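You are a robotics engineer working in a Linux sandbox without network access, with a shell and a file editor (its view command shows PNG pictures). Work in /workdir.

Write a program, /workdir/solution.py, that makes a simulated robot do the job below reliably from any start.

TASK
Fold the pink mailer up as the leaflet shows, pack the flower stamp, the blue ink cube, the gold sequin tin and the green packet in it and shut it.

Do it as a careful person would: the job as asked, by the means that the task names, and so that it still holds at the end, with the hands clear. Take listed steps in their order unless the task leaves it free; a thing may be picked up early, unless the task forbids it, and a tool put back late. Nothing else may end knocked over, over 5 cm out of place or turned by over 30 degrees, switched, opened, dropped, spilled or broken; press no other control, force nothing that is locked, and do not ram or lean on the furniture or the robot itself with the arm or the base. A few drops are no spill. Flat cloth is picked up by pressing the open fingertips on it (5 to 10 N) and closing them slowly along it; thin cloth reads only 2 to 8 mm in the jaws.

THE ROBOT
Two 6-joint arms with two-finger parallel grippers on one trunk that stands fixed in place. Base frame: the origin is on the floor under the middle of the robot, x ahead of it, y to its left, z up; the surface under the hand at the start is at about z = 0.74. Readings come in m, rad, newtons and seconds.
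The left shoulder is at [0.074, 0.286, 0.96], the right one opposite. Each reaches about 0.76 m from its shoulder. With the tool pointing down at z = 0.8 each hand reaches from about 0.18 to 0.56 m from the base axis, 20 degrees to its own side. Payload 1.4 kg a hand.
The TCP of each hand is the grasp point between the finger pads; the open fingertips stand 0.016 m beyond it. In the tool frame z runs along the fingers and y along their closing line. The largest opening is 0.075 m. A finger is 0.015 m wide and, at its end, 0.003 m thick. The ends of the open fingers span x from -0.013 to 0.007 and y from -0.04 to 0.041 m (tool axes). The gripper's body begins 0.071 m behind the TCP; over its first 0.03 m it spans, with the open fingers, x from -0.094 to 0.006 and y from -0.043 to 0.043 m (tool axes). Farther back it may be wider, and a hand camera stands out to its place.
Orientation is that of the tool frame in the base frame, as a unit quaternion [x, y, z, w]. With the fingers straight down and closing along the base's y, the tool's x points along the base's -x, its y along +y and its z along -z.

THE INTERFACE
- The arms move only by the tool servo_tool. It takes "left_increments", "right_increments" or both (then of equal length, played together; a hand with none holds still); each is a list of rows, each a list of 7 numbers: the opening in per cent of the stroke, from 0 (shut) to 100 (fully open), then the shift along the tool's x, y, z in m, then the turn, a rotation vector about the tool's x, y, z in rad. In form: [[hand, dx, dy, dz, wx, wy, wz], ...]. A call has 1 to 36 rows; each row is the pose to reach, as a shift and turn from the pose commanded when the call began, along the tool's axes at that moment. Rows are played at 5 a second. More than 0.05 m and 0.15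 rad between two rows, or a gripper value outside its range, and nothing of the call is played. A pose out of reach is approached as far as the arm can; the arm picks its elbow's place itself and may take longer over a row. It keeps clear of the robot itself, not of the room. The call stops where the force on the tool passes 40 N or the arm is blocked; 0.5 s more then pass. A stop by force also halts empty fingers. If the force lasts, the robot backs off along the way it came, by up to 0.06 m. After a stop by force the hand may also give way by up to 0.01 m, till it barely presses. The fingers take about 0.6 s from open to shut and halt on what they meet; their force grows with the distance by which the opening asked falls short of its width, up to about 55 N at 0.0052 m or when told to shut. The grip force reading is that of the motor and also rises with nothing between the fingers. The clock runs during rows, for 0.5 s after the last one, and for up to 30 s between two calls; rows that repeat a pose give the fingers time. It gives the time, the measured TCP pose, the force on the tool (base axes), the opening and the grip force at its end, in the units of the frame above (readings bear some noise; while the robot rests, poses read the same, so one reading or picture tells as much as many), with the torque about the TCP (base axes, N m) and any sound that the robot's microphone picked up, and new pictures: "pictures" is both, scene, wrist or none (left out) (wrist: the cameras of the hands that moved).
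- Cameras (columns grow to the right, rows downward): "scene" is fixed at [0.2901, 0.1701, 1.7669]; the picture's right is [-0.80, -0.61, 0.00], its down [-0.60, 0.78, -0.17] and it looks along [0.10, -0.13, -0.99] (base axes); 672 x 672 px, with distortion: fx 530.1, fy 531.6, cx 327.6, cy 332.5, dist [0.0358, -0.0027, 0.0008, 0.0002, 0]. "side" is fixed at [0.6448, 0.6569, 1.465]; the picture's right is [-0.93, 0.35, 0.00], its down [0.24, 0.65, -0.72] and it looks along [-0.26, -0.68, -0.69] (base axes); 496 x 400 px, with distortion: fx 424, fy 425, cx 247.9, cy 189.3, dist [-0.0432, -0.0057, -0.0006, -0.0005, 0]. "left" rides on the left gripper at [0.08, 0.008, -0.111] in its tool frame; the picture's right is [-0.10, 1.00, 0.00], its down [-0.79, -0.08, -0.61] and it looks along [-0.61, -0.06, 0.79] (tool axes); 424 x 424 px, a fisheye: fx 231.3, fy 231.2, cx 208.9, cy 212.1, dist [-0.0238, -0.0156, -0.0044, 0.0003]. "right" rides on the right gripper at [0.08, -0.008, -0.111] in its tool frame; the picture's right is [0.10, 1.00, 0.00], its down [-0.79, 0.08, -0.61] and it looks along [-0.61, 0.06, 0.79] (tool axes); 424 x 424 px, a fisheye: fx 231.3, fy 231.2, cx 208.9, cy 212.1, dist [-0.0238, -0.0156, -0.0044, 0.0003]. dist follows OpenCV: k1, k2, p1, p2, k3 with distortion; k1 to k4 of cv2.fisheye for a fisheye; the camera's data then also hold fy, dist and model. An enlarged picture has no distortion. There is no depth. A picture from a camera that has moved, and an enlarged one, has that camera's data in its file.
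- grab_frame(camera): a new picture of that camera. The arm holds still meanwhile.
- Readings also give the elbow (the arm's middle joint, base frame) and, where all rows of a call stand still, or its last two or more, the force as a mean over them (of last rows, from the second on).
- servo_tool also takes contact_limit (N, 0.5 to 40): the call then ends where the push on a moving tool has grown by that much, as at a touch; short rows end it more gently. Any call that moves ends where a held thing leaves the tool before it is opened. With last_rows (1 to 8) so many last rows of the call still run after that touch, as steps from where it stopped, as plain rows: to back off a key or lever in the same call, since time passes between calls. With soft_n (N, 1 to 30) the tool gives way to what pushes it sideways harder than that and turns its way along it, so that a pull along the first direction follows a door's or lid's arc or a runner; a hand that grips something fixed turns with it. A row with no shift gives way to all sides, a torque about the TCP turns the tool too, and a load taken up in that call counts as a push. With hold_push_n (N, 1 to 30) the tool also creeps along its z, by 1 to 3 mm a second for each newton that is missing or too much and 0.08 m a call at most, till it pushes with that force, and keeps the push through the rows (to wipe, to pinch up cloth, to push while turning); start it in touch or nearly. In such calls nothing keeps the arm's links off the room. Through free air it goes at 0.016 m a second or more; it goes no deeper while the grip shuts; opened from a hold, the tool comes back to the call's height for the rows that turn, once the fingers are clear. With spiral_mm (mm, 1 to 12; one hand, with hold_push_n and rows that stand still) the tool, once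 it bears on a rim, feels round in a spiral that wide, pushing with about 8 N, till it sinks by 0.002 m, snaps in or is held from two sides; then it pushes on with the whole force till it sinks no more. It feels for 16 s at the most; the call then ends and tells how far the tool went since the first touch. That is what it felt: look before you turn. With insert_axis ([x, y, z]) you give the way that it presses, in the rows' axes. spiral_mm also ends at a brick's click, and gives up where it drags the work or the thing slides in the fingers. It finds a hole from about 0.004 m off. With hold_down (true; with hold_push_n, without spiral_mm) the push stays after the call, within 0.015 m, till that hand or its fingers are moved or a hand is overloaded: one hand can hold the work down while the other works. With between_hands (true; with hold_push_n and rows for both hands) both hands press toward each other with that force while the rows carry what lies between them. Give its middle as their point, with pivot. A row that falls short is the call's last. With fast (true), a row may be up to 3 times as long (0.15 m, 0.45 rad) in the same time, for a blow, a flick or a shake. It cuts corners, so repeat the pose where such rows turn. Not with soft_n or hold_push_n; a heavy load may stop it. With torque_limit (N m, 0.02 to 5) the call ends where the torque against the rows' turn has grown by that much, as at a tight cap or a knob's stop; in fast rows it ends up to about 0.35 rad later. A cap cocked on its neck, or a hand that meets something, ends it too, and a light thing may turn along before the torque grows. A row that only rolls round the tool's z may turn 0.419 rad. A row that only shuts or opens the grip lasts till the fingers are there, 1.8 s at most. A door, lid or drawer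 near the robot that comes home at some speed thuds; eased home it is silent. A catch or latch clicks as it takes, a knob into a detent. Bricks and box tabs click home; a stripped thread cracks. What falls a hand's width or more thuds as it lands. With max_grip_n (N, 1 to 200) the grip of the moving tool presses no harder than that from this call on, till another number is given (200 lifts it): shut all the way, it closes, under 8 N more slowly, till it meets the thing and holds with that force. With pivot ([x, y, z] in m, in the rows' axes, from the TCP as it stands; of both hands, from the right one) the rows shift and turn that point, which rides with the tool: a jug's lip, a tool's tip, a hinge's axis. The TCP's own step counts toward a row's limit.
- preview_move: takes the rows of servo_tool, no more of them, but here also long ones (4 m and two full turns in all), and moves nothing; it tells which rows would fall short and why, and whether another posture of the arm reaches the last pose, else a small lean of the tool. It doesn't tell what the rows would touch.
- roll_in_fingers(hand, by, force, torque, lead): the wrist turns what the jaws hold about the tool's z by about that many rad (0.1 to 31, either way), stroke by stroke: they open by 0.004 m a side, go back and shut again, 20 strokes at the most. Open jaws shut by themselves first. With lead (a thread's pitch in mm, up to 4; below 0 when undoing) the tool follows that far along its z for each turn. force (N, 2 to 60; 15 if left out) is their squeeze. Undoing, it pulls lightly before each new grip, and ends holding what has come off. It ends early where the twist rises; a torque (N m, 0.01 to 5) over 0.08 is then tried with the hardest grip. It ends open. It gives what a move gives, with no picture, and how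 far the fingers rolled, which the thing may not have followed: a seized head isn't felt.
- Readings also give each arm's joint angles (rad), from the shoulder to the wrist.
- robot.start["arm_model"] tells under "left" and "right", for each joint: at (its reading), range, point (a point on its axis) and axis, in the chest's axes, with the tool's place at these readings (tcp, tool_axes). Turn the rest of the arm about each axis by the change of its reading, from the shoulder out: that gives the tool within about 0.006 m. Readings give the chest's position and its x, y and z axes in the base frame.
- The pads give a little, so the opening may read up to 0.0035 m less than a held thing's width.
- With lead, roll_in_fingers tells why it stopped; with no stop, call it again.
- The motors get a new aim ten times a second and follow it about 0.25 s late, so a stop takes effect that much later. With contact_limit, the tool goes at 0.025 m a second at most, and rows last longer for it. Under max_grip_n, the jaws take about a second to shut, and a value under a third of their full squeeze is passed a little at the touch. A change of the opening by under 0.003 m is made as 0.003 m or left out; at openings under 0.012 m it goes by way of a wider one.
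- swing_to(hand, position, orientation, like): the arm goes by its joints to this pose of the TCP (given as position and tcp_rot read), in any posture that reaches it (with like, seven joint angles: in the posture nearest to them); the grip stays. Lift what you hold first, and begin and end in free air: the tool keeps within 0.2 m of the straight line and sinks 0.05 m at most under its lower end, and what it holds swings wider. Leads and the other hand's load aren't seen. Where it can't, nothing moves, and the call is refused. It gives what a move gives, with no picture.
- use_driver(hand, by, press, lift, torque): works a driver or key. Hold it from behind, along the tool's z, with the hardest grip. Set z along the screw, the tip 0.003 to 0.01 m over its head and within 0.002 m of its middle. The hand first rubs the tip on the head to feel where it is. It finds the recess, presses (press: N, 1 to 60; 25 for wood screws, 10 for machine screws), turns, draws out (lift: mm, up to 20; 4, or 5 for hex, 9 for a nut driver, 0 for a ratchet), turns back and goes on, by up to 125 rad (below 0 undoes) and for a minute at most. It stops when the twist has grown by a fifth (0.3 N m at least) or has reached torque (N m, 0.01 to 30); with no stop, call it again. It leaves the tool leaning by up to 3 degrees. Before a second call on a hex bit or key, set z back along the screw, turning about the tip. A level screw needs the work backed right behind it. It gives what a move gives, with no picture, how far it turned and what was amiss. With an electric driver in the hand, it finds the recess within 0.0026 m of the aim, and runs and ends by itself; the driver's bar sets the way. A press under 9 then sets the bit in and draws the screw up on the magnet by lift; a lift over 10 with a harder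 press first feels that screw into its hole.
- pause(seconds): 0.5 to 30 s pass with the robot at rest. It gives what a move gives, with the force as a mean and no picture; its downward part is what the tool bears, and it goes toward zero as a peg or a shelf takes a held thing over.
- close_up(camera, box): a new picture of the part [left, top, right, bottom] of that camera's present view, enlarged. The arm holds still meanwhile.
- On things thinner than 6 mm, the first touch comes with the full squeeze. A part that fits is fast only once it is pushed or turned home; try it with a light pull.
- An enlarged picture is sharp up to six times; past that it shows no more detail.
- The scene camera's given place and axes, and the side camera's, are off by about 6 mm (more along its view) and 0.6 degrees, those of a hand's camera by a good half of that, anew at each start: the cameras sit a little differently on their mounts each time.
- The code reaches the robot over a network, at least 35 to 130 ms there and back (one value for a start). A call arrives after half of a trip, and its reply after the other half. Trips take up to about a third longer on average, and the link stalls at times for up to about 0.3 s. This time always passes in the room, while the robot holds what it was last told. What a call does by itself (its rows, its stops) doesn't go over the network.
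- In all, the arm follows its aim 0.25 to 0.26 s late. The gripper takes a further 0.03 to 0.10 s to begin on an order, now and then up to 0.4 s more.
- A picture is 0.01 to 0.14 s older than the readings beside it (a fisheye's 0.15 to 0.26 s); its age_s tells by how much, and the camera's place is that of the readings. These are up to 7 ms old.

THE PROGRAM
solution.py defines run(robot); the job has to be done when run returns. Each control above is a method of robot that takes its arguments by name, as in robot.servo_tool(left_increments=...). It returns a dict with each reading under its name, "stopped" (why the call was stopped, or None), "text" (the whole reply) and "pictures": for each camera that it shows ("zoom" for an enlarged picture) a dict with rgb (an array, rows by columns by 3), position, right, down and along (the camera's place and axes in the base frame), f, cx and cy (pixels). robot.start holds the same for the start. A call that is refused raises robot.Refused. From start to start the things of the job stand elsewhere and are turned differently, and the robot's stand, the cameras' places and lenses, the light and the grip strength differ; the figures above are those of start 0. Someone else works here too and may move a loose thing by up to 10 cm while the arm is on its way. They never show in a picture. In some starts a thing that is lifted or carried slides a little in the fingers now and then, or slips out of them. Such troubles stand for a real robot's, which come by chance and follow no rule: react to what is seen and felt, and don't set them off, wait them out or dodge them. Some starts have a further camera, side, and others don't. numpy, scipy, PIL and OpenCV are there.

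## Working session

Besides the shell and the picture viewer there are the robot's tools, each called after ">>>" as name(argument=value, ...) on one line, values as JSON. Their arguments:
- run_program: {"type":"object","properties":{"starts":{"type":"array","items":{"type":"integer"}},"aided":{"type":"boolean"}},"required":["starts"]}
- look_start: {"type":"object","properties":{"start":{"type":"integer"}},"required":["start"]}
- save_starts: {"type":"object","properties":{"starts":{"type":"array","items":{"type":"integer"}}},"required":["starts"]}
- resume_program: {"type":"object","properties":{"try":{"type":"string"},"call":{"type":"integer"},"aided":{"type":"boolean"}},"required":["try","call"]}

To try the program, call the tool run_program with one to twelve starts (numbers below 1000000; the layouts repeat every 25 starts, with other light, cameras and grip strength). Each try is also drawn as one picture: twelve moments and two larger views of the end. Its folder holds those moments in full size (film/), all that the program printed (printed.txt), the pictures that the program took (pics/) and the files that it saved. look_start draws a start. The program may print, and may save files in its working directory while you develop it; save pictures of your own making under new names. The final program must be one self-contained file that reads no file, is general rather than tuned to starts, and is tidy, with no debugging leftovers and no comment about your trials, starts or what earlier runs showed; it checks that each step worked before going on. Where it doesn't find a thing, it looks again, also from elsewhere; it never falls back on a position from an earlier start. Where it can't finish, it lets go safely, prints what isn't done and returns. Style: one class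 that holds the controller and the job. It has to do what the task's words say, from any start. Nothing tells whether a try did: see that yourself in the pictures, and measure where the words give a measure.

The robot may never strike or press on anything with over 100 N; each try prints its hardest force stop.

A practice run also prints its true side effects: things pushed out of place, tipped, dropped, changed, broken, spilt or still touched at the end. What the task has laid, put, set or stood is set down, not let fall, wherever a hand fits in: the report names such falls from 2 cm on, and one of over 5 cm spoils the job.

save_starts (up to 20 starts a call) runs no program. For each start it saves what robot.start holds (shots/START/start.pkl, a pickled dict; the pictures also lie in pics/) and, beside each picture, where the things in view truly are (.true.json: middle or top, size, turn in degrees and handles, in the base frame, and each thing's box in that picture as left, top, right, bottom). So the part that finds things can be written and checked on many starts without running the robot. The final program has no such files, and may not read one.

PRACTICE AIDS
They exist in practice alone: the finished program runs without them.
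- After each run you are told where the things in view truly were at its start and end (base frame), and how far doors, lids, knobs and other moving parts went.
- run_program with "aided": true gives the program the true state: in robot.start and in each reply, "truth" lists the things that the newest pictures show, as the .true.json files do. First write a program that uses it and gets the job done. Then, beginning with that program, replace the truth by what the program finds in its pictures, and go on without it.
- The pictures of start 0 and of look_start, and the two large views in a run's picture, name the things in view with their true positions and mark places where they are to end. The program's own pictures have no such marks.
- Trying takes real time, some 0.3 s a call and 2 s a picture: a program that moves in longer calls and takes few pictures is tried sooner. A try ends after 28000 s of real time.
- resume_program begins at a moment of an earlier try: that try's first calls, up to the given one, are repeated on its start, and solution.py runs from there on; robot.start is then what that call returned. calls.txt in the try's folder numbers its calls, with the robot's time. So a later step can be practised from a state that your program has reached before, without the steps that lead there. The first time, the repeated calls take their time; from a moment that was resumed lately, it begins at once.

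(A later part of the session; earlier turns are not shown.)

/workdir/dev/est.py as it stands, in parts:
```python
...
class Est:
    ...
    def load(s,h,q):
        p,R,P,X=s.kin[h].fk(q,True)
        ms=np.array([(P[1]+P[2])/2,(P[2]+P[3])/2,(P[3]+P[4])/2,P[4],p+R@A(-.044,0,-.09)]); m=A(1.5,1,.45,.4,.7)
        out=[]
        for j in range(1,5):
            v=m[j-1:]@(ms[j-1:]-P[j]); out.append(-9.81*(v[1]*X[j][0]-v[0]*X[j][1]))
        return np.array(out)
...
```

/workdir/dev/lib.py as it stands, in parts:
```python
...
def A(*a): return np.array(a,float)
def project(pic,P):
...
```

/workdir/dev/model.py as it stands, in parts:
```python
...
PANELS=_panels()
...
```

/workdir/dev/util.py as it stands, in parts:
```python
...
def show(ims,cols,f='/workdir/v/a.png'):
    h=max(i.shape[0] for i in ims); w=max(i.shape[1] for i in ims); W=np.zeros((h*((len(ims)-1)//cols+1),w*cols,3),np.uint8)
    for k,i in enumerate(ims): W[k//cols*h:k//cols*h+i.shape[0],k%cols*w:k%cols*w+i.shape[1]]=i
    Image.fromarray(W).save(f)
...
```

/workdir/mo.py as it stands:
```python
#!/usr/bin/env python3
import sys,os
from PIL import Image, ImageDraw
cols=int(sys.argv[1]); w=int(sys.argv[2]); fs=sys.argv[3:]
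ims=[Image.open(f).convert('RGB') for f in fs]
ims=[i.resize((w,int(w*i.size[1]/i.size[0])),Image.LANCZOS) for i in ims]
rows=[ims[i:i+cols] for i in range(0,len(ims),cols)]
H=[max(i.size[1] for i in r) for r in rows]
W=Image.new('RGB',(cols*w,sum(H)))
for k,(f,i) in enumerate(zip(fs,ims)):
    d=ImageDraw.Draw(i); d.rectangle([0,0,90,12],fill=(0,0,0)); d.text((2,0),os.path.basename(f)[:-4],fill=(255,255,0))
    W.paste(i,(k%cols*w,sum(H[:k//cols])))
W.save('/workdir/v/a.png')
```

```bash
cd /workdir; ls; ls dev; ls runs; cat mk.sh; cat last.sh; cat lib.py
```

```text
dev
last.sh
mk.sh
mo.py
pics
runs
shots
solution.py
start0
v
e1.py
e2.py
e3.py
e4.py
e5.py
e6.py
e7.py
e8.py
e9.py
est.py
help.py
kin.py
lib.py
model.py
util.py
003_start16
004_start9
005_start9
006_start12
006_start9
007_start7
008_start7
009_start7
010_start7
011_start7
012_start7
013_start7
014_start7
015_start7
016_start12
017_start12
018_start12
019_start12
020_start12
021_start12
#!/bin/bash
cd /workdir; cat dev/lib.py dev/model.py dev/kin.py dev/est.py "$@" > /workdir/solution.py
#!/bin/bash
cd /workdir; R=$(ls -d runs/* | tail -1); echo $R; n=${1:-30}; head -$n $R/printed.txt | cut -c1-130
Z=$(ls $R/pics/*zoom*.png 2>/dev/null | tail -${2:-6}); [ -n "$Z" ] && python3 mo.py 3 420 $Zcat: lib.py: No such file or directory
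```

```bash
cd /workdir; cat model.py kin.py
```

```text
cat: model.py: No such file or directory
cat: kin.py: No such file or directory
```

```bash
cd /workdir; cat est.py dev/help.py
```

```text
SG={'left':1,'right':-1}
def loc(d,h): c,B=d.e.box(); return (d.tip(h)[0]-c)@B*1000
def laim(d,h): c,B=d.e.box(); return (d.aim(h)[0]-c)@B*1000
def both(d,*pts,M=None,g=None,hands=SG,**kw):
    w={}
    for h in hands:
        s=SG[h]; S=np.diag([1,s,1]); w[h]=[(d.at(p[0],s*p[1],p[2]),None if M is None else d.ori(S@M@S),g) for p in pts]
    return d.go(**w,**kw)
def touch(d,pts,z=4,need=2.5):
    z={h:z for h in pts}; todo=list(pts)
    for k in range(8):
        d.go(**{h:[(d.at(*pts[h],z[h]),)] for h in todo},hold=1)
        todo=[h for h in todo if loc(d,h)[2]-z[h]<need]
        if not todo: break
        for h in todo: z[h]-=2
    for h in pts:
        R=d.tip(h)[1]; d.off[h]=d.off[h]+A(0,0,loc(d,h)[2]/1000/-R[2,2])
    print('off',d.off)cat: est.py: No such file or directory
```

```bash
cd /workdir/dev; cat lib.py model.py kin.py
```

```text
import numpy as np, cv2, pickle, os, json, time
from scipy.spatial.transform import Rotation as Rot, Slerp
np.set_printoptions(precision=4, suppress=True, linewidth=170)
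DOWN=np.diag([-1.,1.,-1.])
def Rx(a): return Rot.from_euler('x',a,degrees=True).as_matrix()
def Ry(a): return Rot.from_euler('y',a,degrees=True).as_matrix()
def Rz(a): return Rot.from_euler('z',a,degrees=True).as_matrix()
def A(*a): return np.array(a,float)
def project(pic,P):
    P=np.asarray(P,float).reshape(-1,3)-pic['position']
    x,y,z=P@np.asarray(pic['right']),P@np.asarray(pic['down']),P@np.asarray(pic['along'])
    fy=pic.get('fy',pic['f']); d=pic.get('dist')
    if pic.get('model')=='fisheye':
        r=np.hypot(x,y)+1e-12; t=np.minimum(np.arctan2(r,z),1.35); t2=t*t
        s=t*(1+t2*(d[0]+t2*(d[1]+t2*(d[2]+t2*d[3]))))/r; x,y=x*s,y*s
    else:
        z=np.maximum(z,.005); x,y=x/z,y/z
        if d is not None:
            r2=x*x+y*y; k=1+r2*(d[0]+r2*(d[1]+r2*d[4]))
            x,y=x*k+2*d[2]*x*y+d[3]*(r2+2*x*x), y*k+d[2]*(r2+2*y*y)+2*d[3]*x*y
    return np.c_[pic['f']*x+pic['cx'],fy*y+pic['cy']]
class Dev:
    def __init__(s,robot,state=None):
        s.robot=robot; s.r=dict(robot.start); s.n=0; s.pics=dict(robot.start.get('pictures',{})); s.truth={}
        s.cmd={h:s.pose(h) for h in('left','right')}; s.grip={'left':100.,'right':100.}; s.mem={}
        s.note(robot.start)
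        if state:
            with open(f'/workdir/runs/{state[0]}/states.pkl','rb') as f:
                while True:
                    try: t=pickle.load(f)
                    except EOFError: break
                    if t['n']==state[1]: st=t
            s.st=st
            s.cmd,s.grip,s.n,s.mem=st['cmd'],st['grip'],st['n'],st['mem']
            s.r={**st['r'],**s.r}; s.pics={**st['pics'],**s.pics}; s.truth={**st['truth'],**s.truth}
    def note(s,r):
        s.r.update({k:v for k,v in r.items() if k not in('pictures','truth')})
        for k,p in r.get('pictures',{}).items(): s.pics[k]=p
        for t in r.get('truth',[]) or []: s.truth[t['name']]=dict(t,n=s.n)
    def call(s,name,**kw):
        r=getattr(s.robot,name)(**kw); s.n+=1; s.note(r); s.last=r
        return r
    def save(s):
        with open('states.pkl','ab') as f: pickle.dump(dict(cmd=s.cmd,grip=s.grip,n=s.n,mem=s.mem,r=s.r,truth=s.truth,x=s.e.x,P=s.e.P,pics={k:{a:b for a,b in p.items() if a!='rgb'} for k,p in s.pics.items()}),f)
    def pose(s,h): return np.array(s.r[h+'_position'],float),Rot.from_quat(s.r[h+'_tcp_rot']).as_matrix()
    def F(s,h): return np.array(s.r[h+'_contact_force'])
    def dense(s,h,way,step,turn):
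        p,R=s.cmd[h]; g=s.grip[h]; out=[]
        for w in way:
            p1=p if w[0] is None else np.asarray(w[0],float); R1=R if len(w)<2 or w[1] is None else w[1]; g1=g if len(w)<3 or w[2] is None else w[2]
            rv=Rot.from_matrix(R.T@R1).as_rotvec()
            n=max(1,int(np.ceil(max(np.linalg.norm(p1-p)/step,np.linalg.norm(rv)/turn)-1e-6)))
            for i in range(1,n+1): out.append((p+(p1-p)*i/n,R@Rot.from_rotvec(rv*i/n).as_matrix(),g+(g1-g)*i/n))
            p,R,g=p1,R1,g1
        return out
    def move(s,left=None,right=None,step=.03,turn=.12,pictures=None,quiet=False,**kw):
        ways={h:s.dense(h,w,step,turn) for h,w in(('left',left),('right',right)) if w}
        n=max(len(w) for w in ways.values())
        for w in ways.values(): w+= [w[-1]]*(n-len(w))
        for i in range(0,n,36):
            args={}
            for h,w in ways.items():
                p0,R0=s.cmd[h]
                args[h+'_increments']=[[float(np.clip(g,0,100)),*map(float,R0.T@(p-p0)),*map(float,Rot.from_matrix(R0.T@R).as_rotvec())] for p,R,g in w[i:i+36]]
            if pictures and i+36>=n: args['pictures']=pictures
            r=s.call('servo_tool',**args,**kw)
            for h,w in ways.items():
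                p,R,g=w[i:i+36][-1]; s.cmd[h]=(p,R); s.grip[h]=g
                if r['stopped']: s.cmd[h]=s.pose(h)
            if r['stopped']: print('STOPPED',r['stopped']); break
        if not quiet:
            for h in ways: s.show(h)
        return r
    def show(s,h):
        p,R=s.pose(h); pc,Rc=s.cmd[h]
        print(f'#{s.n} t={s.r["t"]} {h} p={p} err={np.round((p-pc)*1000,1)} rot={np.round(np.degrees(Rot.from_matrix(R@Rc.T).as_rotvec()),1)} F={s.F(h)} gap={s.r[h+"_finger_gap"]} gf={s.r[h+"_grasp_force"]} q={np.round(np.delete(s.r[h+"_joint angles"],2),2)}')
    def zoom(s,cam,P,half):
        pic=s.pics[cam]; uv=project(pic,P)[0]
        d=np.linalg.norm(np.asarray(P)-pic['position']); k=half*pic['f']/d
        W,H={'scene':(672,672),'side':(496,400)}.get(cam,(424,424))
        u=np.clip(uv[0],k,W-k); v=np.clip(uv[1],k*H/W,H-k*H/W)
        r=s.call('close_up',camera=cam,box=[int(u-k),int(v-k*H/W),int(u+k),int(v+k*H/W)])
        return r['pictures']['zoom']
    def angles(s,only=None):
        t={n:s.truth.get('pink mailer '+k) for n,k in TRUE.items()}; m=s.truth['pink mailer']
        print('   ang:',' '.join(f"{n}={v['now']:.1f}{'' if v['n']==s.n else '*'}" for n,v in t.items() if v and (n in only.split() if only else abs(v['now'])>.4)),'|',m['centre'],m['yaw']+90,m['tilt'])
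    def tang(s): return {n:s.truth['pink mailer '+k]['now'] for n,k in TRUE.items() if 'pink mailer '+k in s.truth}
    def box(s):
        m=s.truth['pink mailer']; return A(*m['centre'][:2],.74),Rz(m['yaw']+90)
def _mir(pts): return [(x,-y) for x,y in pts][::-1]
def _panels():
    ear=[(64.3,94.8),(122,94.8),(120,127),(106,152),(68,152),(64.3,148)]
    notch=[(-124.3+11*np.cos(a),11*np.sin(a)) for a in np.radians([90,60,30,0,-30,-60,-90])]
    corner=[(277.5+22*np.sin(a),60.2+22*np.cos(a)) for a in np.radians([90,67.5,45,22.5,0])]
    P={'base':(None,None,None,[(-61.5,-98.2),(61.5,-98.2),(61.5,98.2),(-61.5,98.2)]),
       'front':('base',(-61.5,0),(0,1),[(-61.5,-94.8),(-61.5,94.8),(-124.3,94.8)]+notch+[(-124.3,-94.8)]),
       'back':('base',(61.5,0),(0,-1),[(61.5,94.8),(61.5,-94.8),(124.7,-94.8),(124.7,94.8)]),
       'lid':('back',(124.7,0),(0,-1),[(124.7,87.4),(124.7,-87.4),(243.8,-87.4),(243.8,87.4)]),
       'tuck':('lid',(243.8,0),(0,-1),[(243.8,82.2),(243.8,-82.2)]+_mir(corner)+corner)}
    side={'fear':('front',94.8,[(-122,94.8),(-64.3,94.8),(-64.3,148),(-68,152),(-106,152),(-120,127)]),
          'bear':('back',94.8,ear),
          'outer':('base',98.2,[(-61.5,98.2),(61.5,98.2),(62.8,105),(62.8,161.3),(-62.8,161.3),(-62.8,105)]),
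          'top':('outer',161.3,[(-58.7,161.3),(58.7,161.3),(58.4,168.1),(-58.4,168.1)]),
          'inner':('top',168.1,[(-58.4,168.1),(58.4,168.1),(55.8,228.5),(44.5,228.5),(42.5,231.5),(22.5,231.5),(20.5,228.5),(-20.5,228.5),(-22.5,231.5),(-42.5,231.5),(-44.5,228.5),(-55.8,228.5)]),
          'wing':('lid',87.4,[(127,87.4),(236,87.4),(217.5,140.5),(177,140.5),(163,132.5),(151,124),(139,112.5),(132,104),(128,96)])}
    for s,t in((1,'L'),(-1,'R')):
        for n,(par,y,pts) in side.items():
            if s<0: pts=[(x,-y_) for x,y_ in [pts[1],pts[0]]+pts[:1:-1]]
            P[n+t]=(par+t if par in side else par,(0,s*y),(s,0),pts)
    return {n:(par,h and A(*h,1.5)/1000,ax and A(*ax,0),np.c_[np.array(pts,float),np.full(len(pts),1.5)]/1000) for n,(par,h,ax,pts) in P.items()}
PANELS=_panels()
SLOTS=[np.array([(x-12.5,y-2.2,1.5),(x-12.5,y+2.2,1.5),(x+12.5,y+2.2,1.5),(x+12.5,y-2.2,1.5)])/1000 for x in(-32.5,32.5) for y in(-91.4,91.4)]
TRUE={'front':'front wall','back':'back wall','lid':'lid','tuck':'tuck flap'}
for t,w in(('L','left'),('R','right')):
    TRUE.update({'fear'+t:w+' front ear','bear'+t:w+' back ear','outer'+t:w+' outer wall','top'+t:w+' wall top','inner'+t:w+' inner wall','wing'+t:w+' lid wing'})
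def frames(ang):
    T={}
    for n,(par,h,ax,pts) in PANELS.items():
        if par is None: T[n]=(np.eye(3),np.zeros(3)); continue
        R=cv2.Rodrigues(ax*np.radians(ang.get(n,0.)))[0]; Rp,tp=T[par]
        T[n]=(Rp@R,Rp@(h-R@h)+tp)
    return T
def chroma(rgb):
    f=cv2.GaussianBlur(rgb.astype(np.float32),(0,0),.7)
    return (f[...,0]+f[...,2]-2*f[...,1])/(f.sum(2)+40)
def flat_edges(step=.004):
    pts,nor=[],[]
    loops=[p[3] for p in PANELS.values()]+SLOTS
    for poly in loops:
        for a,b in zip(poly,np.roll(poly,-1,0)):
            L=np.linalg.norm(b-a); k=int(L/step)
            for t in (np.arange(k)+.5)/max(k,1):
                pts.append(a+(b-a)*t); nor.append(np.cross((b-a)/L,A(0,0,1)))
    pts,nor=np.array(pts),np.array(nor)
    def inside(q): 
        f=lambda poly: cv2.pointPolygonTest((poly[:,:2]*1000).astype(np.float32),(float(q[0]*1000),float(q[1]*1000)),False)>=0
        return any(f(p[3]) for p in PANELS.values()) and not any(f(s) for s in SLOTS)
    keep=np.array([not inside(p+n*.0012) and not inside(p+n*.0036) for p,n in zip(pts,nor)])
    return pts[keep],nor[keep]
FE,FN=flat_edges()
def moved(pic,x):
    R=Rot.from_rotvec(x[3:6]).as_matrix()
    return dict(pic,position=pic['position']+x[:3],right=R@pic['right'],down=R@pic['down'],along=R@pic['along'])
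def fit_cam(pic,c,B,verbose=False):
    """camera pose correction from the flat blank at c,B"""
    ch=chroma(pic['rgb']); H,W=ch.shape; x=np.zeros(6)
    lum=cv2.GaussianBlur(pic['rgb'].astype(np.float32).sum(2),(0,0),.7)
    P=FE@B.T+c; N=FN@B.T
    for it,rad in enumerate([30,30,20,20,12,12,6,6,3,3,3]):
        cam=moved(pic,x); view=P-cam['position']
        Q=P+np.sign((view*N).sum(1))[:,None]*A(0,0,.0015)
        uv=project(cam,Q); t=project(cam,Q+np.cross(A(0,0,1),N)*.001)-uv; n=np.c_[t[:,1],-t[:,0]]; n/=np.linalg.norm(n,axis=1)[:,None]
        n*=np.sign(((project(cam,Q+N*.001)-uv)*n).sum(1))[:,None]
        s=np.arange(-rad-2,rad+2.01,.5); g=(uv[:,None]+s[None,:,None]*n[:,None]).astype(np.float32)
        v=cv2.remap(ch,g[...,0],g[...,1],cv2.INTER_LINEAR,borderValue=np.nan); l=cv2.remap(lum,g[...,0],g[...,1],cv2.INTER_LINEAR)
        d=np.nan_to_num(v[:,:-4]-v[:,4:]); s2=s[2:-2]; d[(l[:,4:]<.4*l[:,:-4])]=0
        j=np.clip((d*np.exp(-.5*(s2/rad/1.5)**2)).argmax(1),1,len(s2)-2); i=np.arange(len(j)); a,b,e=d[i,j-1],d[i,j],d[i,j+1]
        off=s2[j]+.5*np.clip(.5*(a-e)/np.minimum(a-2*b+e,-1e-9),-1,1); ok=(b>.05)&(view@cam['along']>.02)
        J=np.stack([((project(moved(pic,x+dx),Q)-uv)*n).sum(1)/1e-4 for dx in np.eye(6)*1e-4],1)
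        dx=np.zeros(6); pr=np.diag(1/A(.02,.02,.02,.08,.08,.08)**2)
        for _ in range(5):
            sg=max(.4,rad/4); w=ok/(1+((off-J@dx)/sg)**2)/sg**2
            dx=np.linalg.solve(J.T@(J*w[:,None])+pr,J.T@(w*off)-pr@x)
        x+=dx
    res=(off-J@dx)[ok]
    return x,ok.sum(),np.median(abs(res))
def draw(pic,c,B,ang={},k=2):
    im=cv2.resize(pic['rgb'],None,fx=k,fy=k,interpolation=cv2.INTER_CUBIC); T=frames(ang)
    for n,poly in [(n,p[3]) for n,p in PANELS.items()]+[('base',s) for s in SLOTS]:
        R,t=T[n]; q=np.concatenate([np.linspace(a,b,8) for a,b in zip(poly,np.roll(poly,-1,0))])
        uv=(project(pic,(q@R.T+t)@B.T+c)+.5)*k-.5
        cv2.polylines(im,[np.round(np.clip(uv,-5e3,5e3)*16).astype(np.int32)],True,(0,0,255),1,cv2.LINE_AA,4)
    return im
def rod(v): return cv2.Rodrigues(np.asarray(v,float))[0]
def rvec(R): return Rot.from_matrix(R).as_rotvec()
class Kin:
    def __init__(s,m,chest):
        k=[0,1,3,4,5,6]
        s.at=np.array(m['at'])[k]; s.lim=np.array(m['range'])[k]; s.pt=np.array(m['point'])[k]+chest; s.ax=np.array(m['axis'])[k]
        s.ax/=np.linalg.norm(s.ax,axis=1)[:,None]
        s.tcp=np.array(m['tcp'])+chest; s.R=Rot.from_matrix(np.array(m['tool_axes']).T).as_matrix()
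    def fk(s,q,full=False):
        R=np.eye(3); t=np.zeros(3); P=[]; X=[]
        for p,a,d in zip(s.pt,s.ax,q-s.at):
            P.append(R@p+t); X.append(R@a); r=rod(a*d); t=t+R@(p-r@p); R=R@r
        if full: return R@s.tcp+t,R@s.R,np.array(P),np.array(X)
        return R@s.tcp+t,R@s.R
    def ik(s,p,R,q,margin=.03,shift=0):
        q=np.array(q,float); lo,hi=s.lim[:,0]+margin,s.lim[:,1]-margin; lo[2]=.36; lo=lo+shift; hi=hi+shift
        for _ in range(40):
            p0,R0,P,X=s.fk(q,True); e=np.r_[p-p0,.2*cv2.Rodrigues(R@R0.T)[0].ravel()]
            if np.linalg.norm(e)<1e-4: break
            J=np.c_[np.cross(X,p0-P),.2*X].T
            dq=np.linalg.solve(J.T@J+1e-5*np.eye(6),J.T@e); q=np.clip(q+dq*min(1,.4/abs(dq).max()),lo,hi)
        return q,np.linalg.norm(e)
def qof(r,h): return np.delete(np.array(r[h+'_joint angles'],float),2)
```

```bash
cd /workdir/dev; cat est.py util.py; cat e7.py e8.py e9.py
```

```text
TABLE=.74
NAMES=[n for n in PANELS if n!='base']
ARM={'left':0,'right':21}; SCENE=42; BOX=48; ANG={n:54+i for i,n in enumerate(NAMES)}; NX=54+len(NAMES)
CHAIN={}
for _n,_p in PANELS.items(): CHAIN[_n]=[] if _p[0] is None else CHAIN[_p[0]]+[_n]
def _outline(poly,step=.004):
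    P,N=[],[]
    for a,b in zip(poly,np.roll(poly,-1,0)):
        L=np.linalg.norm(b-a); k=max(1,int(round(L/step)))
        for t in (np.arange(k)+.5)/k: P.append(a+(b-a)*t); N.append(np.cross((b-a)/L,A(0,0,1)))
    return np.array(P),np.array(N)
RIM=[(n,*_outline(p[3])) for n,p in PANELS.items()]+[('base',*_outline(s)) for s in SLOTS]
def sample(img,g): return cv2.remap(img,g[...,0].astype(np.float32),g[...,1].astype(np.float32),cv2.INTER_LINEAR,borderValue=np.nan)
class Est:
    def __init__(s,start):
        s.kin={h:Kin(start['arm_model'][h],np.array(start['chest position'])) for h in ARM}
        d=np.radians(1); sd=np.r_[A(8,8,4)/1000,A(.3,.6,1)*d,A(1,1,2.5,2.5,2.5)*d,A(1,1.5,5,8)/1000,[.004]*3,[.3*d]*3]
        s.x=np.zeros(NX)
        for o in ARM.values(): s.x[o+11:o+15]=A(.5,1.8,8,12)/1000
        s.P=np.diag(np.r_[sd,sd,A(6,6,9)/1000,[.6*d]*3,.1,.1,1e-4,1e-4,1e-4,.3,[1e-3]*len(NAMES)]**2); s.x[BOX+2]=TABLE
    def load(s,h,q):
        p,R,P,X=s.kin[h].fk(q,True)
        ms=np.array([(P[1]+P[2])/2,(P[2]+P[3])/2,(P[3]+P[4])/2,P[4],p+R@A(-.044,0,-.09)]); m=A(1.5,1,.45,.4,.7)
        out=[]
        for j in range(1,5):
            v=m[j-1:]@(ms[j-1:]-P[j]); out.append(-9.81*(v[1]*X[j][0]-v[0]*X[j][1]))
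        return np.array(out)
    def dq(s,h,q,x=None,g=None):
        a=(s.x if x is None else x)[ARM[h]:]; d=np.r_[0,a[6:11]]; d[1:5]+=a[11:15]*(s.load(h,q) if g is None else g); return d
    def hand(s,h,q,x=None,g=None):
        a=(s.x if x is None else x)[ARM[h]:]; K=s.kin[h]; p,R=K.fk(q+s.dq(h,q,x,g)); Z=rod(a[3:6])
        return Z@(p-K.pt[0])+K.pt[0]+a[:3],Z@R
    def command(s,h,p,R,q):
        a=s.x[ARM[h]:]; K=s.kin[h]; Z=rod(a[3:6]); d=s.dq(h,q)
        qt,e=K.ik(Z.T@(p-K.pt[0]-a[:3])+K.pt[0],Z.T@R,q+d,shift=d)
        return qt-s.dq(h,qt-d),e
    def camera(s,pic,x=None):
        x=s.x if x is None else x; C=np.c_[pic['right'],pic['down'],pic['along']]
        if pic['cam'] not in ARM:
            return pic['position']+x[SCENE:SCENE+3],rod(x[SCENE+3:SCENE+6])@C
        h=pic['cam']; p0,R0=pic['read']; p,R=s.hand(h,pic['q'],x,pic['g']); a=x[ARM[h]:]
        return p+R@(R0.T@(pic['position']-p0)+a[15:18]),R@rod(a[18:21])@R0.T@C
    def placed(s,pic,x=None,extra=np.zeros(6)):
        p,C=s.camera(pic,x); C=rod(extra[3:])@C
        return dict(pic,position=p+extra[:3],right=C[:,0],down=C[:,1],along=C[:,2])
    def tag(s,pic,cam,r):
        pic=dict(pic,cam=cam)
        if cam in ARM: q=qof(r,cam); pic.update(q=q,read=s.kin[cam].fk(q),g=s.load(cam,q),pose=(np.array(r[cam+'_position']),Rot.from_quat(r[cam+'_tcp_rot']).as_matrix()),gap=r[cam+'_finger_gap'])
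        return pic
    def fingers(s,pic,radii=(30,30,20,12,8,5,4,4)):
        h=pic['cam']; o=ARM[h]+15; p0,R0=pic['pose']; C0=R0.T@np.c_[pic['right'],pic['down'],pic['along']]; t0=R0.T@(pic['position']-p0)
        L=[((6,0,16),(-4.9,0,16),4),((-4.9,0,16),(-16,0,4),8),((-16,0,4),(-26.6,0,-13),12),((6,2.9,16),(6,0,16),3),((6,7.66,-10.9),(6,2.9,16),12),((6,15.6,-30),(6,7.66,-10.9),12)]
        P=np.concatenate([A(*a)+np.outer(np.linspace(.15,.85,n),A(*b)-A(*a)) for a,b,n in L])/1000+A(0,pic['gap']/2,0); T=np.concatenate([np.tile(A(*b)-A(*a),(n,1)) for a,b,n in L])*1e-5
        sg=np.repeat([1,-1],len(P)); P=np.r_[P,P*A(1,-1,1)]; T=np.r_[T,T*A(1,-1,1)]
        lum=cv2.GaussianBlur(pic['rgb'].astype(np.float32).sum(2),(0,0),1.0); x=s.x.copy(); Lam=np.linalg.inv(s.P)
        def see(m,Q): C=rod(m[3:])@C0; return project(dict(pic,position=t0+m[:3],right=C[:,0],down=C[:,1],along=C[:,2]),Q)
        for rad in radii:
            m=x[o:o+6]; uv=see(m,P); t=see(m,P+T)-uv; n=np.c_[t[:,1],-t[:,0]]*-sg[:,None]; n/=np.linalg.norm(n,axis=1)[:,None]
            u=np.arange(-rad-2,rad+2.01,.25); l=sample(lum,uv[:,None]+u[None,:,None]*n[:,None]); d=np.nan_to_num(l[:,8:]-l[:,:-8]); off=u[4:-4][d.argmax(1)]; ok=d.max(1)>25
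            J=np.zeros((len(P),NX)); J[:,o:o+6]=np.stack([((see(m+e,P)-uv)*n).sum(1)/1e-5 for e in np.eye(6)*1e-5],1); dx=np.zeros(NX); sd=max(.7,rad/4)
            for _ in range(5):
                w=.5*ok/(1+((off-J@dx)/sd)**2)/sd**2; H=J.T@(J*w[:,None])+Lam; dx=np.linalg.solve(H,J.T@(w*off)-Lam@(x-s.x))
            x+=dx
        s.x=x; s.P=np.linalg.inv(H)
        return int((ok&(abs(off)<1)).sum()),len(P),np.round(x[o:o+6]*1000,1)
    def box(s,x=None):
        b=(s.x if x is None else x)[BOX:]; return b[:3].copy(),rod(A(b[3],b[4],0))@rod(A(0,0,b[5]))
    def angles(s,x=None): return {n:np.degrees((s.x if x is None else x)[i]) for n,i in ANG.items()}
    def world(s,x=None):
        c,B=s.box(x); return {n:(B@R,B@t+c) for n,(R,t) in frames(s.angles(x)).items()}
    def reset(s,i,mean,sd):
        s.P[i,:]=0; s.P[:,i]=0; s.P[i,i]=sd**2
        if mean is not None: s.x[i]=mean
    def bent(s,sd=5,**ang):
        for n,a in ang.items(): s.reset(ANG[n],None if a is None else np.radians(a),np.radians(sd))
    def shifted(s,m=.01,deg=4):
        for i,v in((0,m),(1,m),(5,np.radians(deg))): s.P[BOX+i,BOX+i]+=v*v
    def edges(s,cam,T):
        H,W=cam['rgb'].shape[:2]; mask=np.zeros((H,W),np.uint8); parts=[]
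        order=[0]+list(range(len(PANELS),len(RIM)))+list(range(1,len(PANELS)))
        for k in order:
            n,P,N=RIM[k]; R,t=T[n]; P=P@R.T+t; N=N@R.T; z=R[:,2]*.0015
            a,b=project(cam,P+z),project(cam,P-z); px=lambda u:np.round(np.clip(u,-3e3,3e3)*8).astype(np.int32)
            if k<len(PANELS):
                for u in(a,b): cv2.fillPoly(mask,[px(u)],255,cv2.LINE_8,3)
                cv2.fillPoly(mask,[px((a+b)/2)],255,cv2.LINE_8,3)
            else: cv2.fillPoly(mask,[px((a+b)/2)],0,cv2.LINE_8,3)
            m=(a+b)/2; t=project(cam,P+np.cross(R[:,2],N)*.001)-m; nn=np.c_[t[:,1],-t[:,0]]; nn/=np.linalg.norm(nn,axis=1)[:,None]+1e-9
            nn*=np.where(((project(cam,P+N*.001)-m)*nn).sum(1)<0,-1,1)[:,None]
            up=((a-b)*nn).sum(1)>0
            parts.append((np.where(up[:,None],P+z,P-z),np.where(up[:,None],a,b),nn,np.full(len(P),list(PANELS).index(n))))
        Q,uv,nn,who=map(np.concatenate,zip(*parts))
        v=Q-cam['position']; front=v@cam['along']>.45*np.linalg.norm(v,axis=1)
        m=sample(mask.astype(np.float32),uv[:,None]+A(1.8,2.8)[None,:,None]*nn[:,None])
        ok=front&(m.max(1)<128)
        return Q[ok],uv[ok],nn[ok],who[ok]
    def observe(s,pics,radii=(20,14,10,6,4,3,3)):
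        n=NX+6*len(pics); x0=np.r_[s.x,np.zeros(n-NX)]; x=x0.copy(); Lam=np.zeros((n,n)); Lam[:NX,:NX]=np.linalg.inv(s.P)
        maps=[]
        for k,pic in enumerate(pics):
            sd=np.repeat(A(.0006,.002) if pic['cam'] in ARM else A(.0002,.0003),3); i=np.arange(6)+NX+6*k; Lam[i,i]=1/sd**2
            maps.append((chroma(pic['rgb']),cv2.GaussianBlur(pic['rgb'].astype(np.float32).sum(2),(0,0),.7)))
        for rad in radii:
            T=s.world(x); c,B=s.box(x); Js,offs,info=[],[],[]
            for k,pic in enumerate(pics):
                e=NX+6*k; cam=s.placed(pic,x,x[e:e+6]); Q,uv,nn,who=s.edges(cam,T)
                if len(Q)<3: info.append((0,0)); continue
                u=np.arange(-rad-2,rad+2.01,.5); g=uv[:,None]+u[None,:,None]*nn[:,None]; v,l=sample(maps[k][0],g),sample(maps[k][1],g)
                d=np.nan_to_num(v[:,:-4]-v[:,4:]); u=u[2:-2]; d[l[:,4:]<.4*l[:,:-4]]=0
                j=np.clip((d*np.exp(-.5*(u/rad/1.5)**2)).argmax(1),1,len(u)-2); i=np.arange(len(j)); a,b,f=d[i,j-1],d[i,j],d[i,j+1]
                off=u[j]+.5*np.clip(.5*(a-f)/np.minimum(a-2*b+f,-1e-9),-1,1); ok=b>.05; info.append((len(Q),int((ok&(abs(off)<1.2)).sum())))
                Q,uv,nn,who,off=Q[ok],uv[ok],nn[ok],who[ok],off[ok]
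                G=np.stack([((project(cam,Q+dx)-uv)*nn).sum(1)/1e-4 for dx in np.eye(3)*1e-4],1)
                J=np.zeros((len(Q),n)); Jc=-np.c_[G,np.cross(Q-cam['position'],G)]; J[:,e:e+6]=Jc
                p0,C0=s.camera(pic,x); o=ARM.get(pic['cam'],SCENE)
                for i in range(o,o+(21 if o!=SCENE else 6)):
                    y=x.copy(); y[i]+=1e-5; p1,C1=s.camera(pic,y); D=C1@np.linalg.inv(C0)
                    J[:,i]=Jc@np.r_[p1-p0,D[2,1],D[0,2],D[1,0]]/1e-5
                J[:,BOX:BOX+6]=np.c_[G,np.cross(Q-c,G)]
                for nm,i in ANG.items():
                    m=np.isin(who,[a for a,b in enumerate(PANELS) if nm in CHAIN[b]]); R,t=T[nm]
                    J[m,i]=np.cross(Q[m]-(R@PANELS[nm][1]+t),G[m])@(R@PANELS[nm][2])
                Js.append(J); offs.append(off)
            if not Js: return info
            J,off=np.concatenate(Js),np.concatenate(offs); dx=np.zeros(n); sg=max(.6,rad/4)
            for _ in range(5):
                w=.3/(1+((off-J@dx)/sg)**2)/sg**2; Hs=J.T@(J*w[:,None])+Lam
                dx=np.linalg.solve(Hs,J.T@(w*off)-Lam@(x-x0))
            x+=dx
        s.x=x[:NX]; s.P=np.linalg.inv(Hs)[:NX,:NX]; s.extra=x[NX:]
        return info
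class Bot(Dev):
    def __init__(s,robot,state=None):
        Dev.__init__(s,robot,state)
        if not state: s.mem.update(start={k:robot.start[k] for k in('arm_model','chest position')},q={h:qof(s.r,h) for h in ARM})
        s.e=Est(s.mem['start']); s.q=s.mem['q']
        if state: s.e.x,s.e.P=s.st['x'],s.st['P']
        s.off=s.mem.setdefault('off',{h:A(0,0,.016) for h in ARM})
    def pic(s,cam): return s.e.tag(s.pics[cam],cam,s.r)
    def tip(s,h):
        q=qof(s.r,h); p,R=s.e.hand(h,q); p0,R0=s.e.kin[h].fk(q); p1,R1=s.pose(h); D=R@R0.T; p,R=p+D@(p1-p0),D@R1
        return p+R@s.off[h],R
    def aim(s,h):
        p,R=s.e.hand(h,s.q[h]); return p+R@s.off[h],R
    def go(s,left=None,right=None,step=.025,turn=.11,pictures=None,hold=0,**kw):
        """waypoints (tip, R, grip) in the true frame"""
        plan={}; s.save()
        for h,way in(('left',left),('right',right)):
            if not way: continue
            keep=s.cmd[h]; s.cmd[h]=s.aim(h); pts=s.dense(h,way,step,turn); s.cmd[h]=keep; q=s.q[h]; plan[h]=[]
            for p,R,g in pts:
                q,e=s.e.command(h,p-R@s.off[h],R,q)
                if e>.002: raise RuntimeError(f'{h} unreachable {p} {e} {q}')
                plan[h].append((*s.e.kin[h].fk(q),g))
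            plan[h]+=[plan[h][-1]]*hold; s.q[h]=q
        r=s.move(**plan,step=.05,turn=.149,pictures=pictures,quiet=True,**kw)
        for h in plan:
            if r['stopped'] or 'out of reach' in r['text']: s.cmd[h]=s.pose(h); s.q[h]=qof(s.r,h); print('RESYNC',[l for l in r['text'].split('\n') if 'reach' in l])
            s.tell(h)
        for l in r['text'].split('\n'):
            if any(w in l for w in('sound','click','thud','heard')): print('   >>',l)
        return r
    def tell(s,h):
        c,B=s.e.box(); p,R=s.tip(h); a,Ra=s.aim(h)
        print(f'#{s.n} t={s.r["t"]} {h[0]} tip={np.round((p-c)@B*1000,1)} err={np.round((p-a)@B*1000,1)} rot={np.degrees(np.linalg.norm(rvec(R@Ra.T))):.1f} F={np.round(s.F(h)@B,1)} gap={s.r[h+"_finger_gap"]*1000:.1f}')
    def at(s,x,y,z): c,B=s.e.box(); return c+B@A(x,y,z)/1000
    def ori(s,M): return s.e.box()[1]@M@DOWN
    def calib(s):
        c,B=s.box(); s.e.x[BOX:BOX+2]=c[:2]; s.e.x[BOX+5]=np.arctan2(B[1,0],B[0,0]); s.e.reset(BOX,None,.0004); s.e.reset(BOX+1,None,.0004); s.e.reset(BOX+5,None,.005)
        for k,(rx,ry,rz) in enumerate([(0,-10,0),(0,-35,60),(20,-20,-60),(-20,-30,0)]):
            w={}
            for h,sg in(('left',1),('right',-1)):
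                p=s.at(30,sg*170,110); sh=s.e.kin[h].pt[0]; az=np.degrees(np.arctan2(*(p-sh)[1::-1]))
                w[h]=[(p,Rz(az)@Rx(-sg*(rx+10))@Ry(ry)@Rz(-sg*rz)@DOWN,100)]
            s.go(**w,pictures='wrist' if k else 'both',hold=1,step=.04,turn=.14)
            if k==0:
                for h in ARM: print(s.e.fingers(s.e.tag(s.call('close_up',camera=h,box=[120,140,300,320])['pictures']['zoom'],h,s.r)))
            print(s.e.observe([s.pic(h) for h in list(ARM)+([] if k else ['scene'])],(30,30,20,14,10,6,4,3,3)),np.round(s.e.extra*1000,1))
exec(open('/workdir/dev/lib.py').read()); exec(open('/workdir/dev/model.py').read())
from PIL import Image
import glob
def load(f):
    p=json.load(open(f[:-4]+'.json')); p={k:(np.array(v) if isinstance(v,list) else v) for k,v in p.items()}
    p['rgb']=np.array(Image.open(f).convert('RGB')); return p
def show(ims,cols,f='/workdir/v/a.png'):
    h=max(i.shape[0] for i in ims); w=max(i.shape[1] for i in ims); W=np.zeros((h*((len(ims)-1)//cols+1),w*cols,3),np.uint8)
    for k,i in enumerate(ims): W[k//cols*h:k//cols*h+i.shape[0],k%cols*w:k%cols*w+i.shape[1]]=i
    Image.fromarray(W).save(f)
exec(open('/workdir/dev/kin.py').read())
exec(open('/workdir/dev/est.py').read())
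def run(robot):
    d=Bot(robot,('017_start12',6)); O='front fearL fearR'
    for h,s in SG.items(): d.off[h]=A(0,s*.0375,.016)
    both(d,(-82,155,40),(-82,155,8),M=Rx(-11),g=100,hold=1)
    both(d,(-82,154,-3),step=.004,hold=1)
    def arc(a,k=16,dn=0): a=np.radians(a); return (-82,94.8+57*np.cos(a)-k,57*np.sin(a)-dn)
    both(d,(-82,136,-3),step=.005,hold=1)
    for z in(0,3):
        both(d,(-82,136,z),step=.001,pictures='wrist'); d.angles(O)
    for a in(10,25,40,55,65):
        both(d,arc(a),step=.004,pictures='wrist'); d.angles(O)
    for h in SG: d.zoom(h,d.pose(h)[0]+d.pose(h)[1]@d.off[h],.03)
    d.save()
    both(d,arc(65,0,-20),pictures='both'); d.angles(O)
    for t in (2,10): d.call('pause',seconds=t); d.call('grab_frame',camera='right'); d.angles(O)
    d.save()
def run(robot):
    d=Bot(robot); d.calib()
    both(d,(0,120,70),M=Rx(-15),hold=1)
    d.save()
    for g in(100,50,15):
        both(d,(0,120,70),g=g,hold=3,pictures='wrist')
        for h in SG:
            d.call('close_up',camera=h,box=[120,150,300,330])
    both(d,(0,120,70),g=100,hold=3)
    d.save()
def run(robot):
    d=Bot(robot,('020_start12',41)); O='front fearL'; L=['left']
    def arc(a,r=42,s=1): a=np.radians(a); return (-92,94.8+r*np.cos(a)+s*1.5*np.sin(a),1.5+r*np.sin(a)-s*1.5*np.cos(a))
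    d.off['left']=A(0,.003,.016)
    both(d,(-92,145,85),(-92,60,85),(-92,60,40),M=Rx(-3),hands=L)
    for low,w in((60,0),(30,0),(3,0),(3,20)):
        both(d,*[arc(a,42,-1) for a in range(110,low-1,-10)],arc(low,42,-1),step=.012,pictures='wrist',hold=1,hands=L); d.angles(O)
        if w: d.call('pause',seconds=w)
        both(d,*[arc(a,42,-1) for a in range(low,121,10)],(-92,60,40),step=.012,pictures='wrist',hold=2,hands=L); d.angles(O)
    d.off['left']=A(0,-.003,.016)
    both(d,(-92,60,85),(-92,150,85),(-92,150,25),M=Rx(-25),hands=L)
    for top,w in((150,0),(150,10),(150,20),(178,0),(178,10),(178,30)):
        both(d,*[arc(a,42) for a in range(50,top+1,10)],arc(top),step=.012,pictures='wrist',hold=1,hands=L); d.angles(O)
        if w: d.call('pause',seconds=w)
        both(d,*[arc(a,42) for a in range(top,49,-10)],(-92,145,25),step=.012,pictures='wrist',hold=2,hands=L); d.angles(O)
    d.save()
```

View /workdir/start0/pics/000_scene.png

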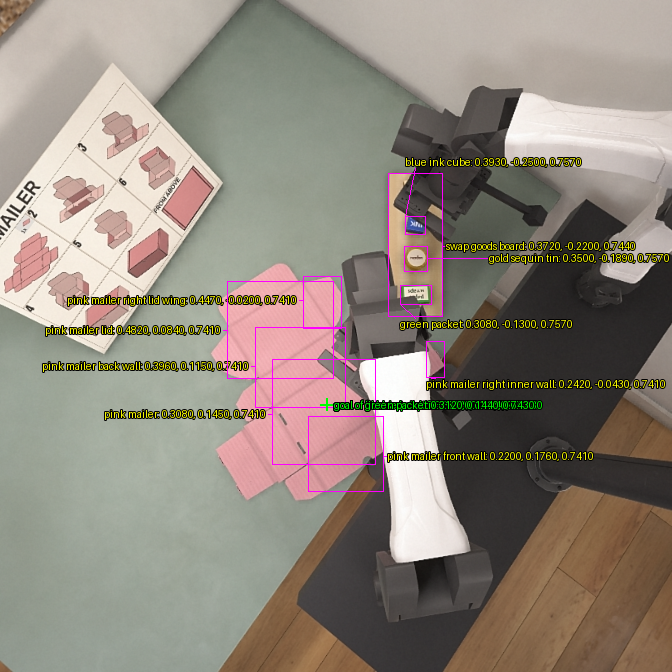

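```bash
cd /workdir; ls shots/0 shots/0/pics; python3 - <<'E'
import json,glob
for s in range(25):
    f=glob.glob(f'shots/{s}/pics/*scene.true.json')[0]; T=json.load(open(f))
    T=T if isinstance(T,list) else T.get('things',T)
    if s==0: print([t['name'] for t in T]); print([t for t in T if 'board' in t['name']])
    d={t['name']:t for t in T}
    m=d.get('pink mailer'); b=d.get('swap goods board')
    print(s, m and (m['centre'][:2],round(m['yaw']+90,1)), b and (b['centre'][:2],b['yaw']), [ (k,v['centre'][:2],v.get('yaw')) for k,v in d.items() if 'leaf' in k])
E
```

```text
shots/0:
pics
start.pkl

shots/0/pics:
000_left.json
000_left.png
000_left.true.json
000_right.json
000_right.png
000_right.true.json
000_scene.json
000_scene.png
000_scene.true.json
000_side.json
000_side.png
000_side.true.json
['pink mailer', 'flower stamp', 'pink mailer inside', 'blue ink cube', 'gold sequin tin', 'green packet', 'swap goods board', 'pink mailer right outer wall', 'pink mailer right wall top', 'pink mailer right front ear', 'pink mailer right inner wall', 'pink mailer right back ear', 'pink mailer front wall', 'pink mailer back wall', 'pink mailer right lid wing', 'pink mailer lid']
[{'name': 'swap goods board', 'centre': [0.372, -0.22, 0.744], 'size': [0.11, 0.3, 0.009], 'yaw': 35.0, 'tilt': 0, 'foot_top_z': [0.74, 0.749], 'box': [388, 173, 442, 316]}]
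0 ([0.308, 0.145], -19.0) ([0.372, -0.22], 35.0) []
1 ([0.326, 0.139], -17.0) ([0.352, -0.291], 62.0) []
2 ([0.369, 0.15], -19.0) ([0.462, -0.179], -61.0) []
3 ([0.431, 0.226], -27.0) ([0.479, -0.183], -100.0) []
4 ([0.417, 0.217], -13.0) ([0.422, -0.16], -98.0) []
5 ([0.323, 0.194], -9.0) ([0.501, -0.225], 2.0) []
6 ([0.415, 0.061], 22.0) ([0.461, -0.319], -132.0) []
7 ([0.342, 0.081], 8.0) None []
8 ([0.396, 0.203], 17.0) ([0.51, -0.206], 69.0) []
9 ([0.374, 0.173], -2.0) ([0.5, -0.244], -56.0) []
10 ([0.414, 0.229], 23.0) ([0.563, -0.219], -1.0) []
11 ([0.331, 0.162], 14.0) None []
12 ([0.445, 0.045], 1.0) ([0.503, -0.312], -101.0) []
13 ([0.276, 0.149], 37.0) None []
14 ([0.345, 0.228], 17.0) ([0.457, -0.246], 76.0) []
15 ([0.353, 0.152], 16.0) None []
16 ([0.311, 0.08], 37.0) None []
17 ([0.418, 0.045], -10.0) None []
18 ([0.406, 0.087], -14.0) None []
19 ([0.386, 0.206], 21.0) None []
20 ([0.394, 0.186], 27.0) ([0.355, -0.231], 34.0) []
21 ([0.281, 0.224], 32.0) ([0.291, -0.238], -17.0) []
22 ([0.279, 0.158], 34.0) ([0.458, -0.293], -12.0) []
23 ([0.345, 0.214], 3.0) ([0.385, -0.244], 98.0) []
24 ([0.32, 0.188], 28.0) ([0.467, -0.239], -53.0) []
```

```bash
cd /workdir; cat > /tmp/top.py <<'E'
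exec(open('/workdir/dev/util.py').read())
ims=[]
xs=np.arange(.95,.05,-.003); ys=np.arange(.55,-.5,-.003)
X,Y=np.meshgrid(xs,ys,indexing='ij')
for s in range(25):
    p=load(f'/workdir/shots/{s}/pics/000_scene.png')
    uv=project(p,np.c_[X.ravel(),Y.ravel(),np.full(X.size,.74)]).reshape(*X.shape,2).astype(np.float32)
    im=cv2.remap(p['rgb'],uv[...,0],uv[...,1],cv2.INTER_LINEAR)
    px=lambda P:np.c_[(.55-P[:,1])/.003,(.95-P[:,0])/.003].round().astype(np.int32)
    for n,v in PANELS.items(): cv2.polylines(im,[px(v[3]+A(.41,.12,0))],True,(0,0,255),1)
    cv2.putText(im,str(s),(5,20),0,.7,(255,255,0),2)
    ims.append(im)
show(ims,5)
E
python3 /tmp/top.py
```

```text
(no output)
```

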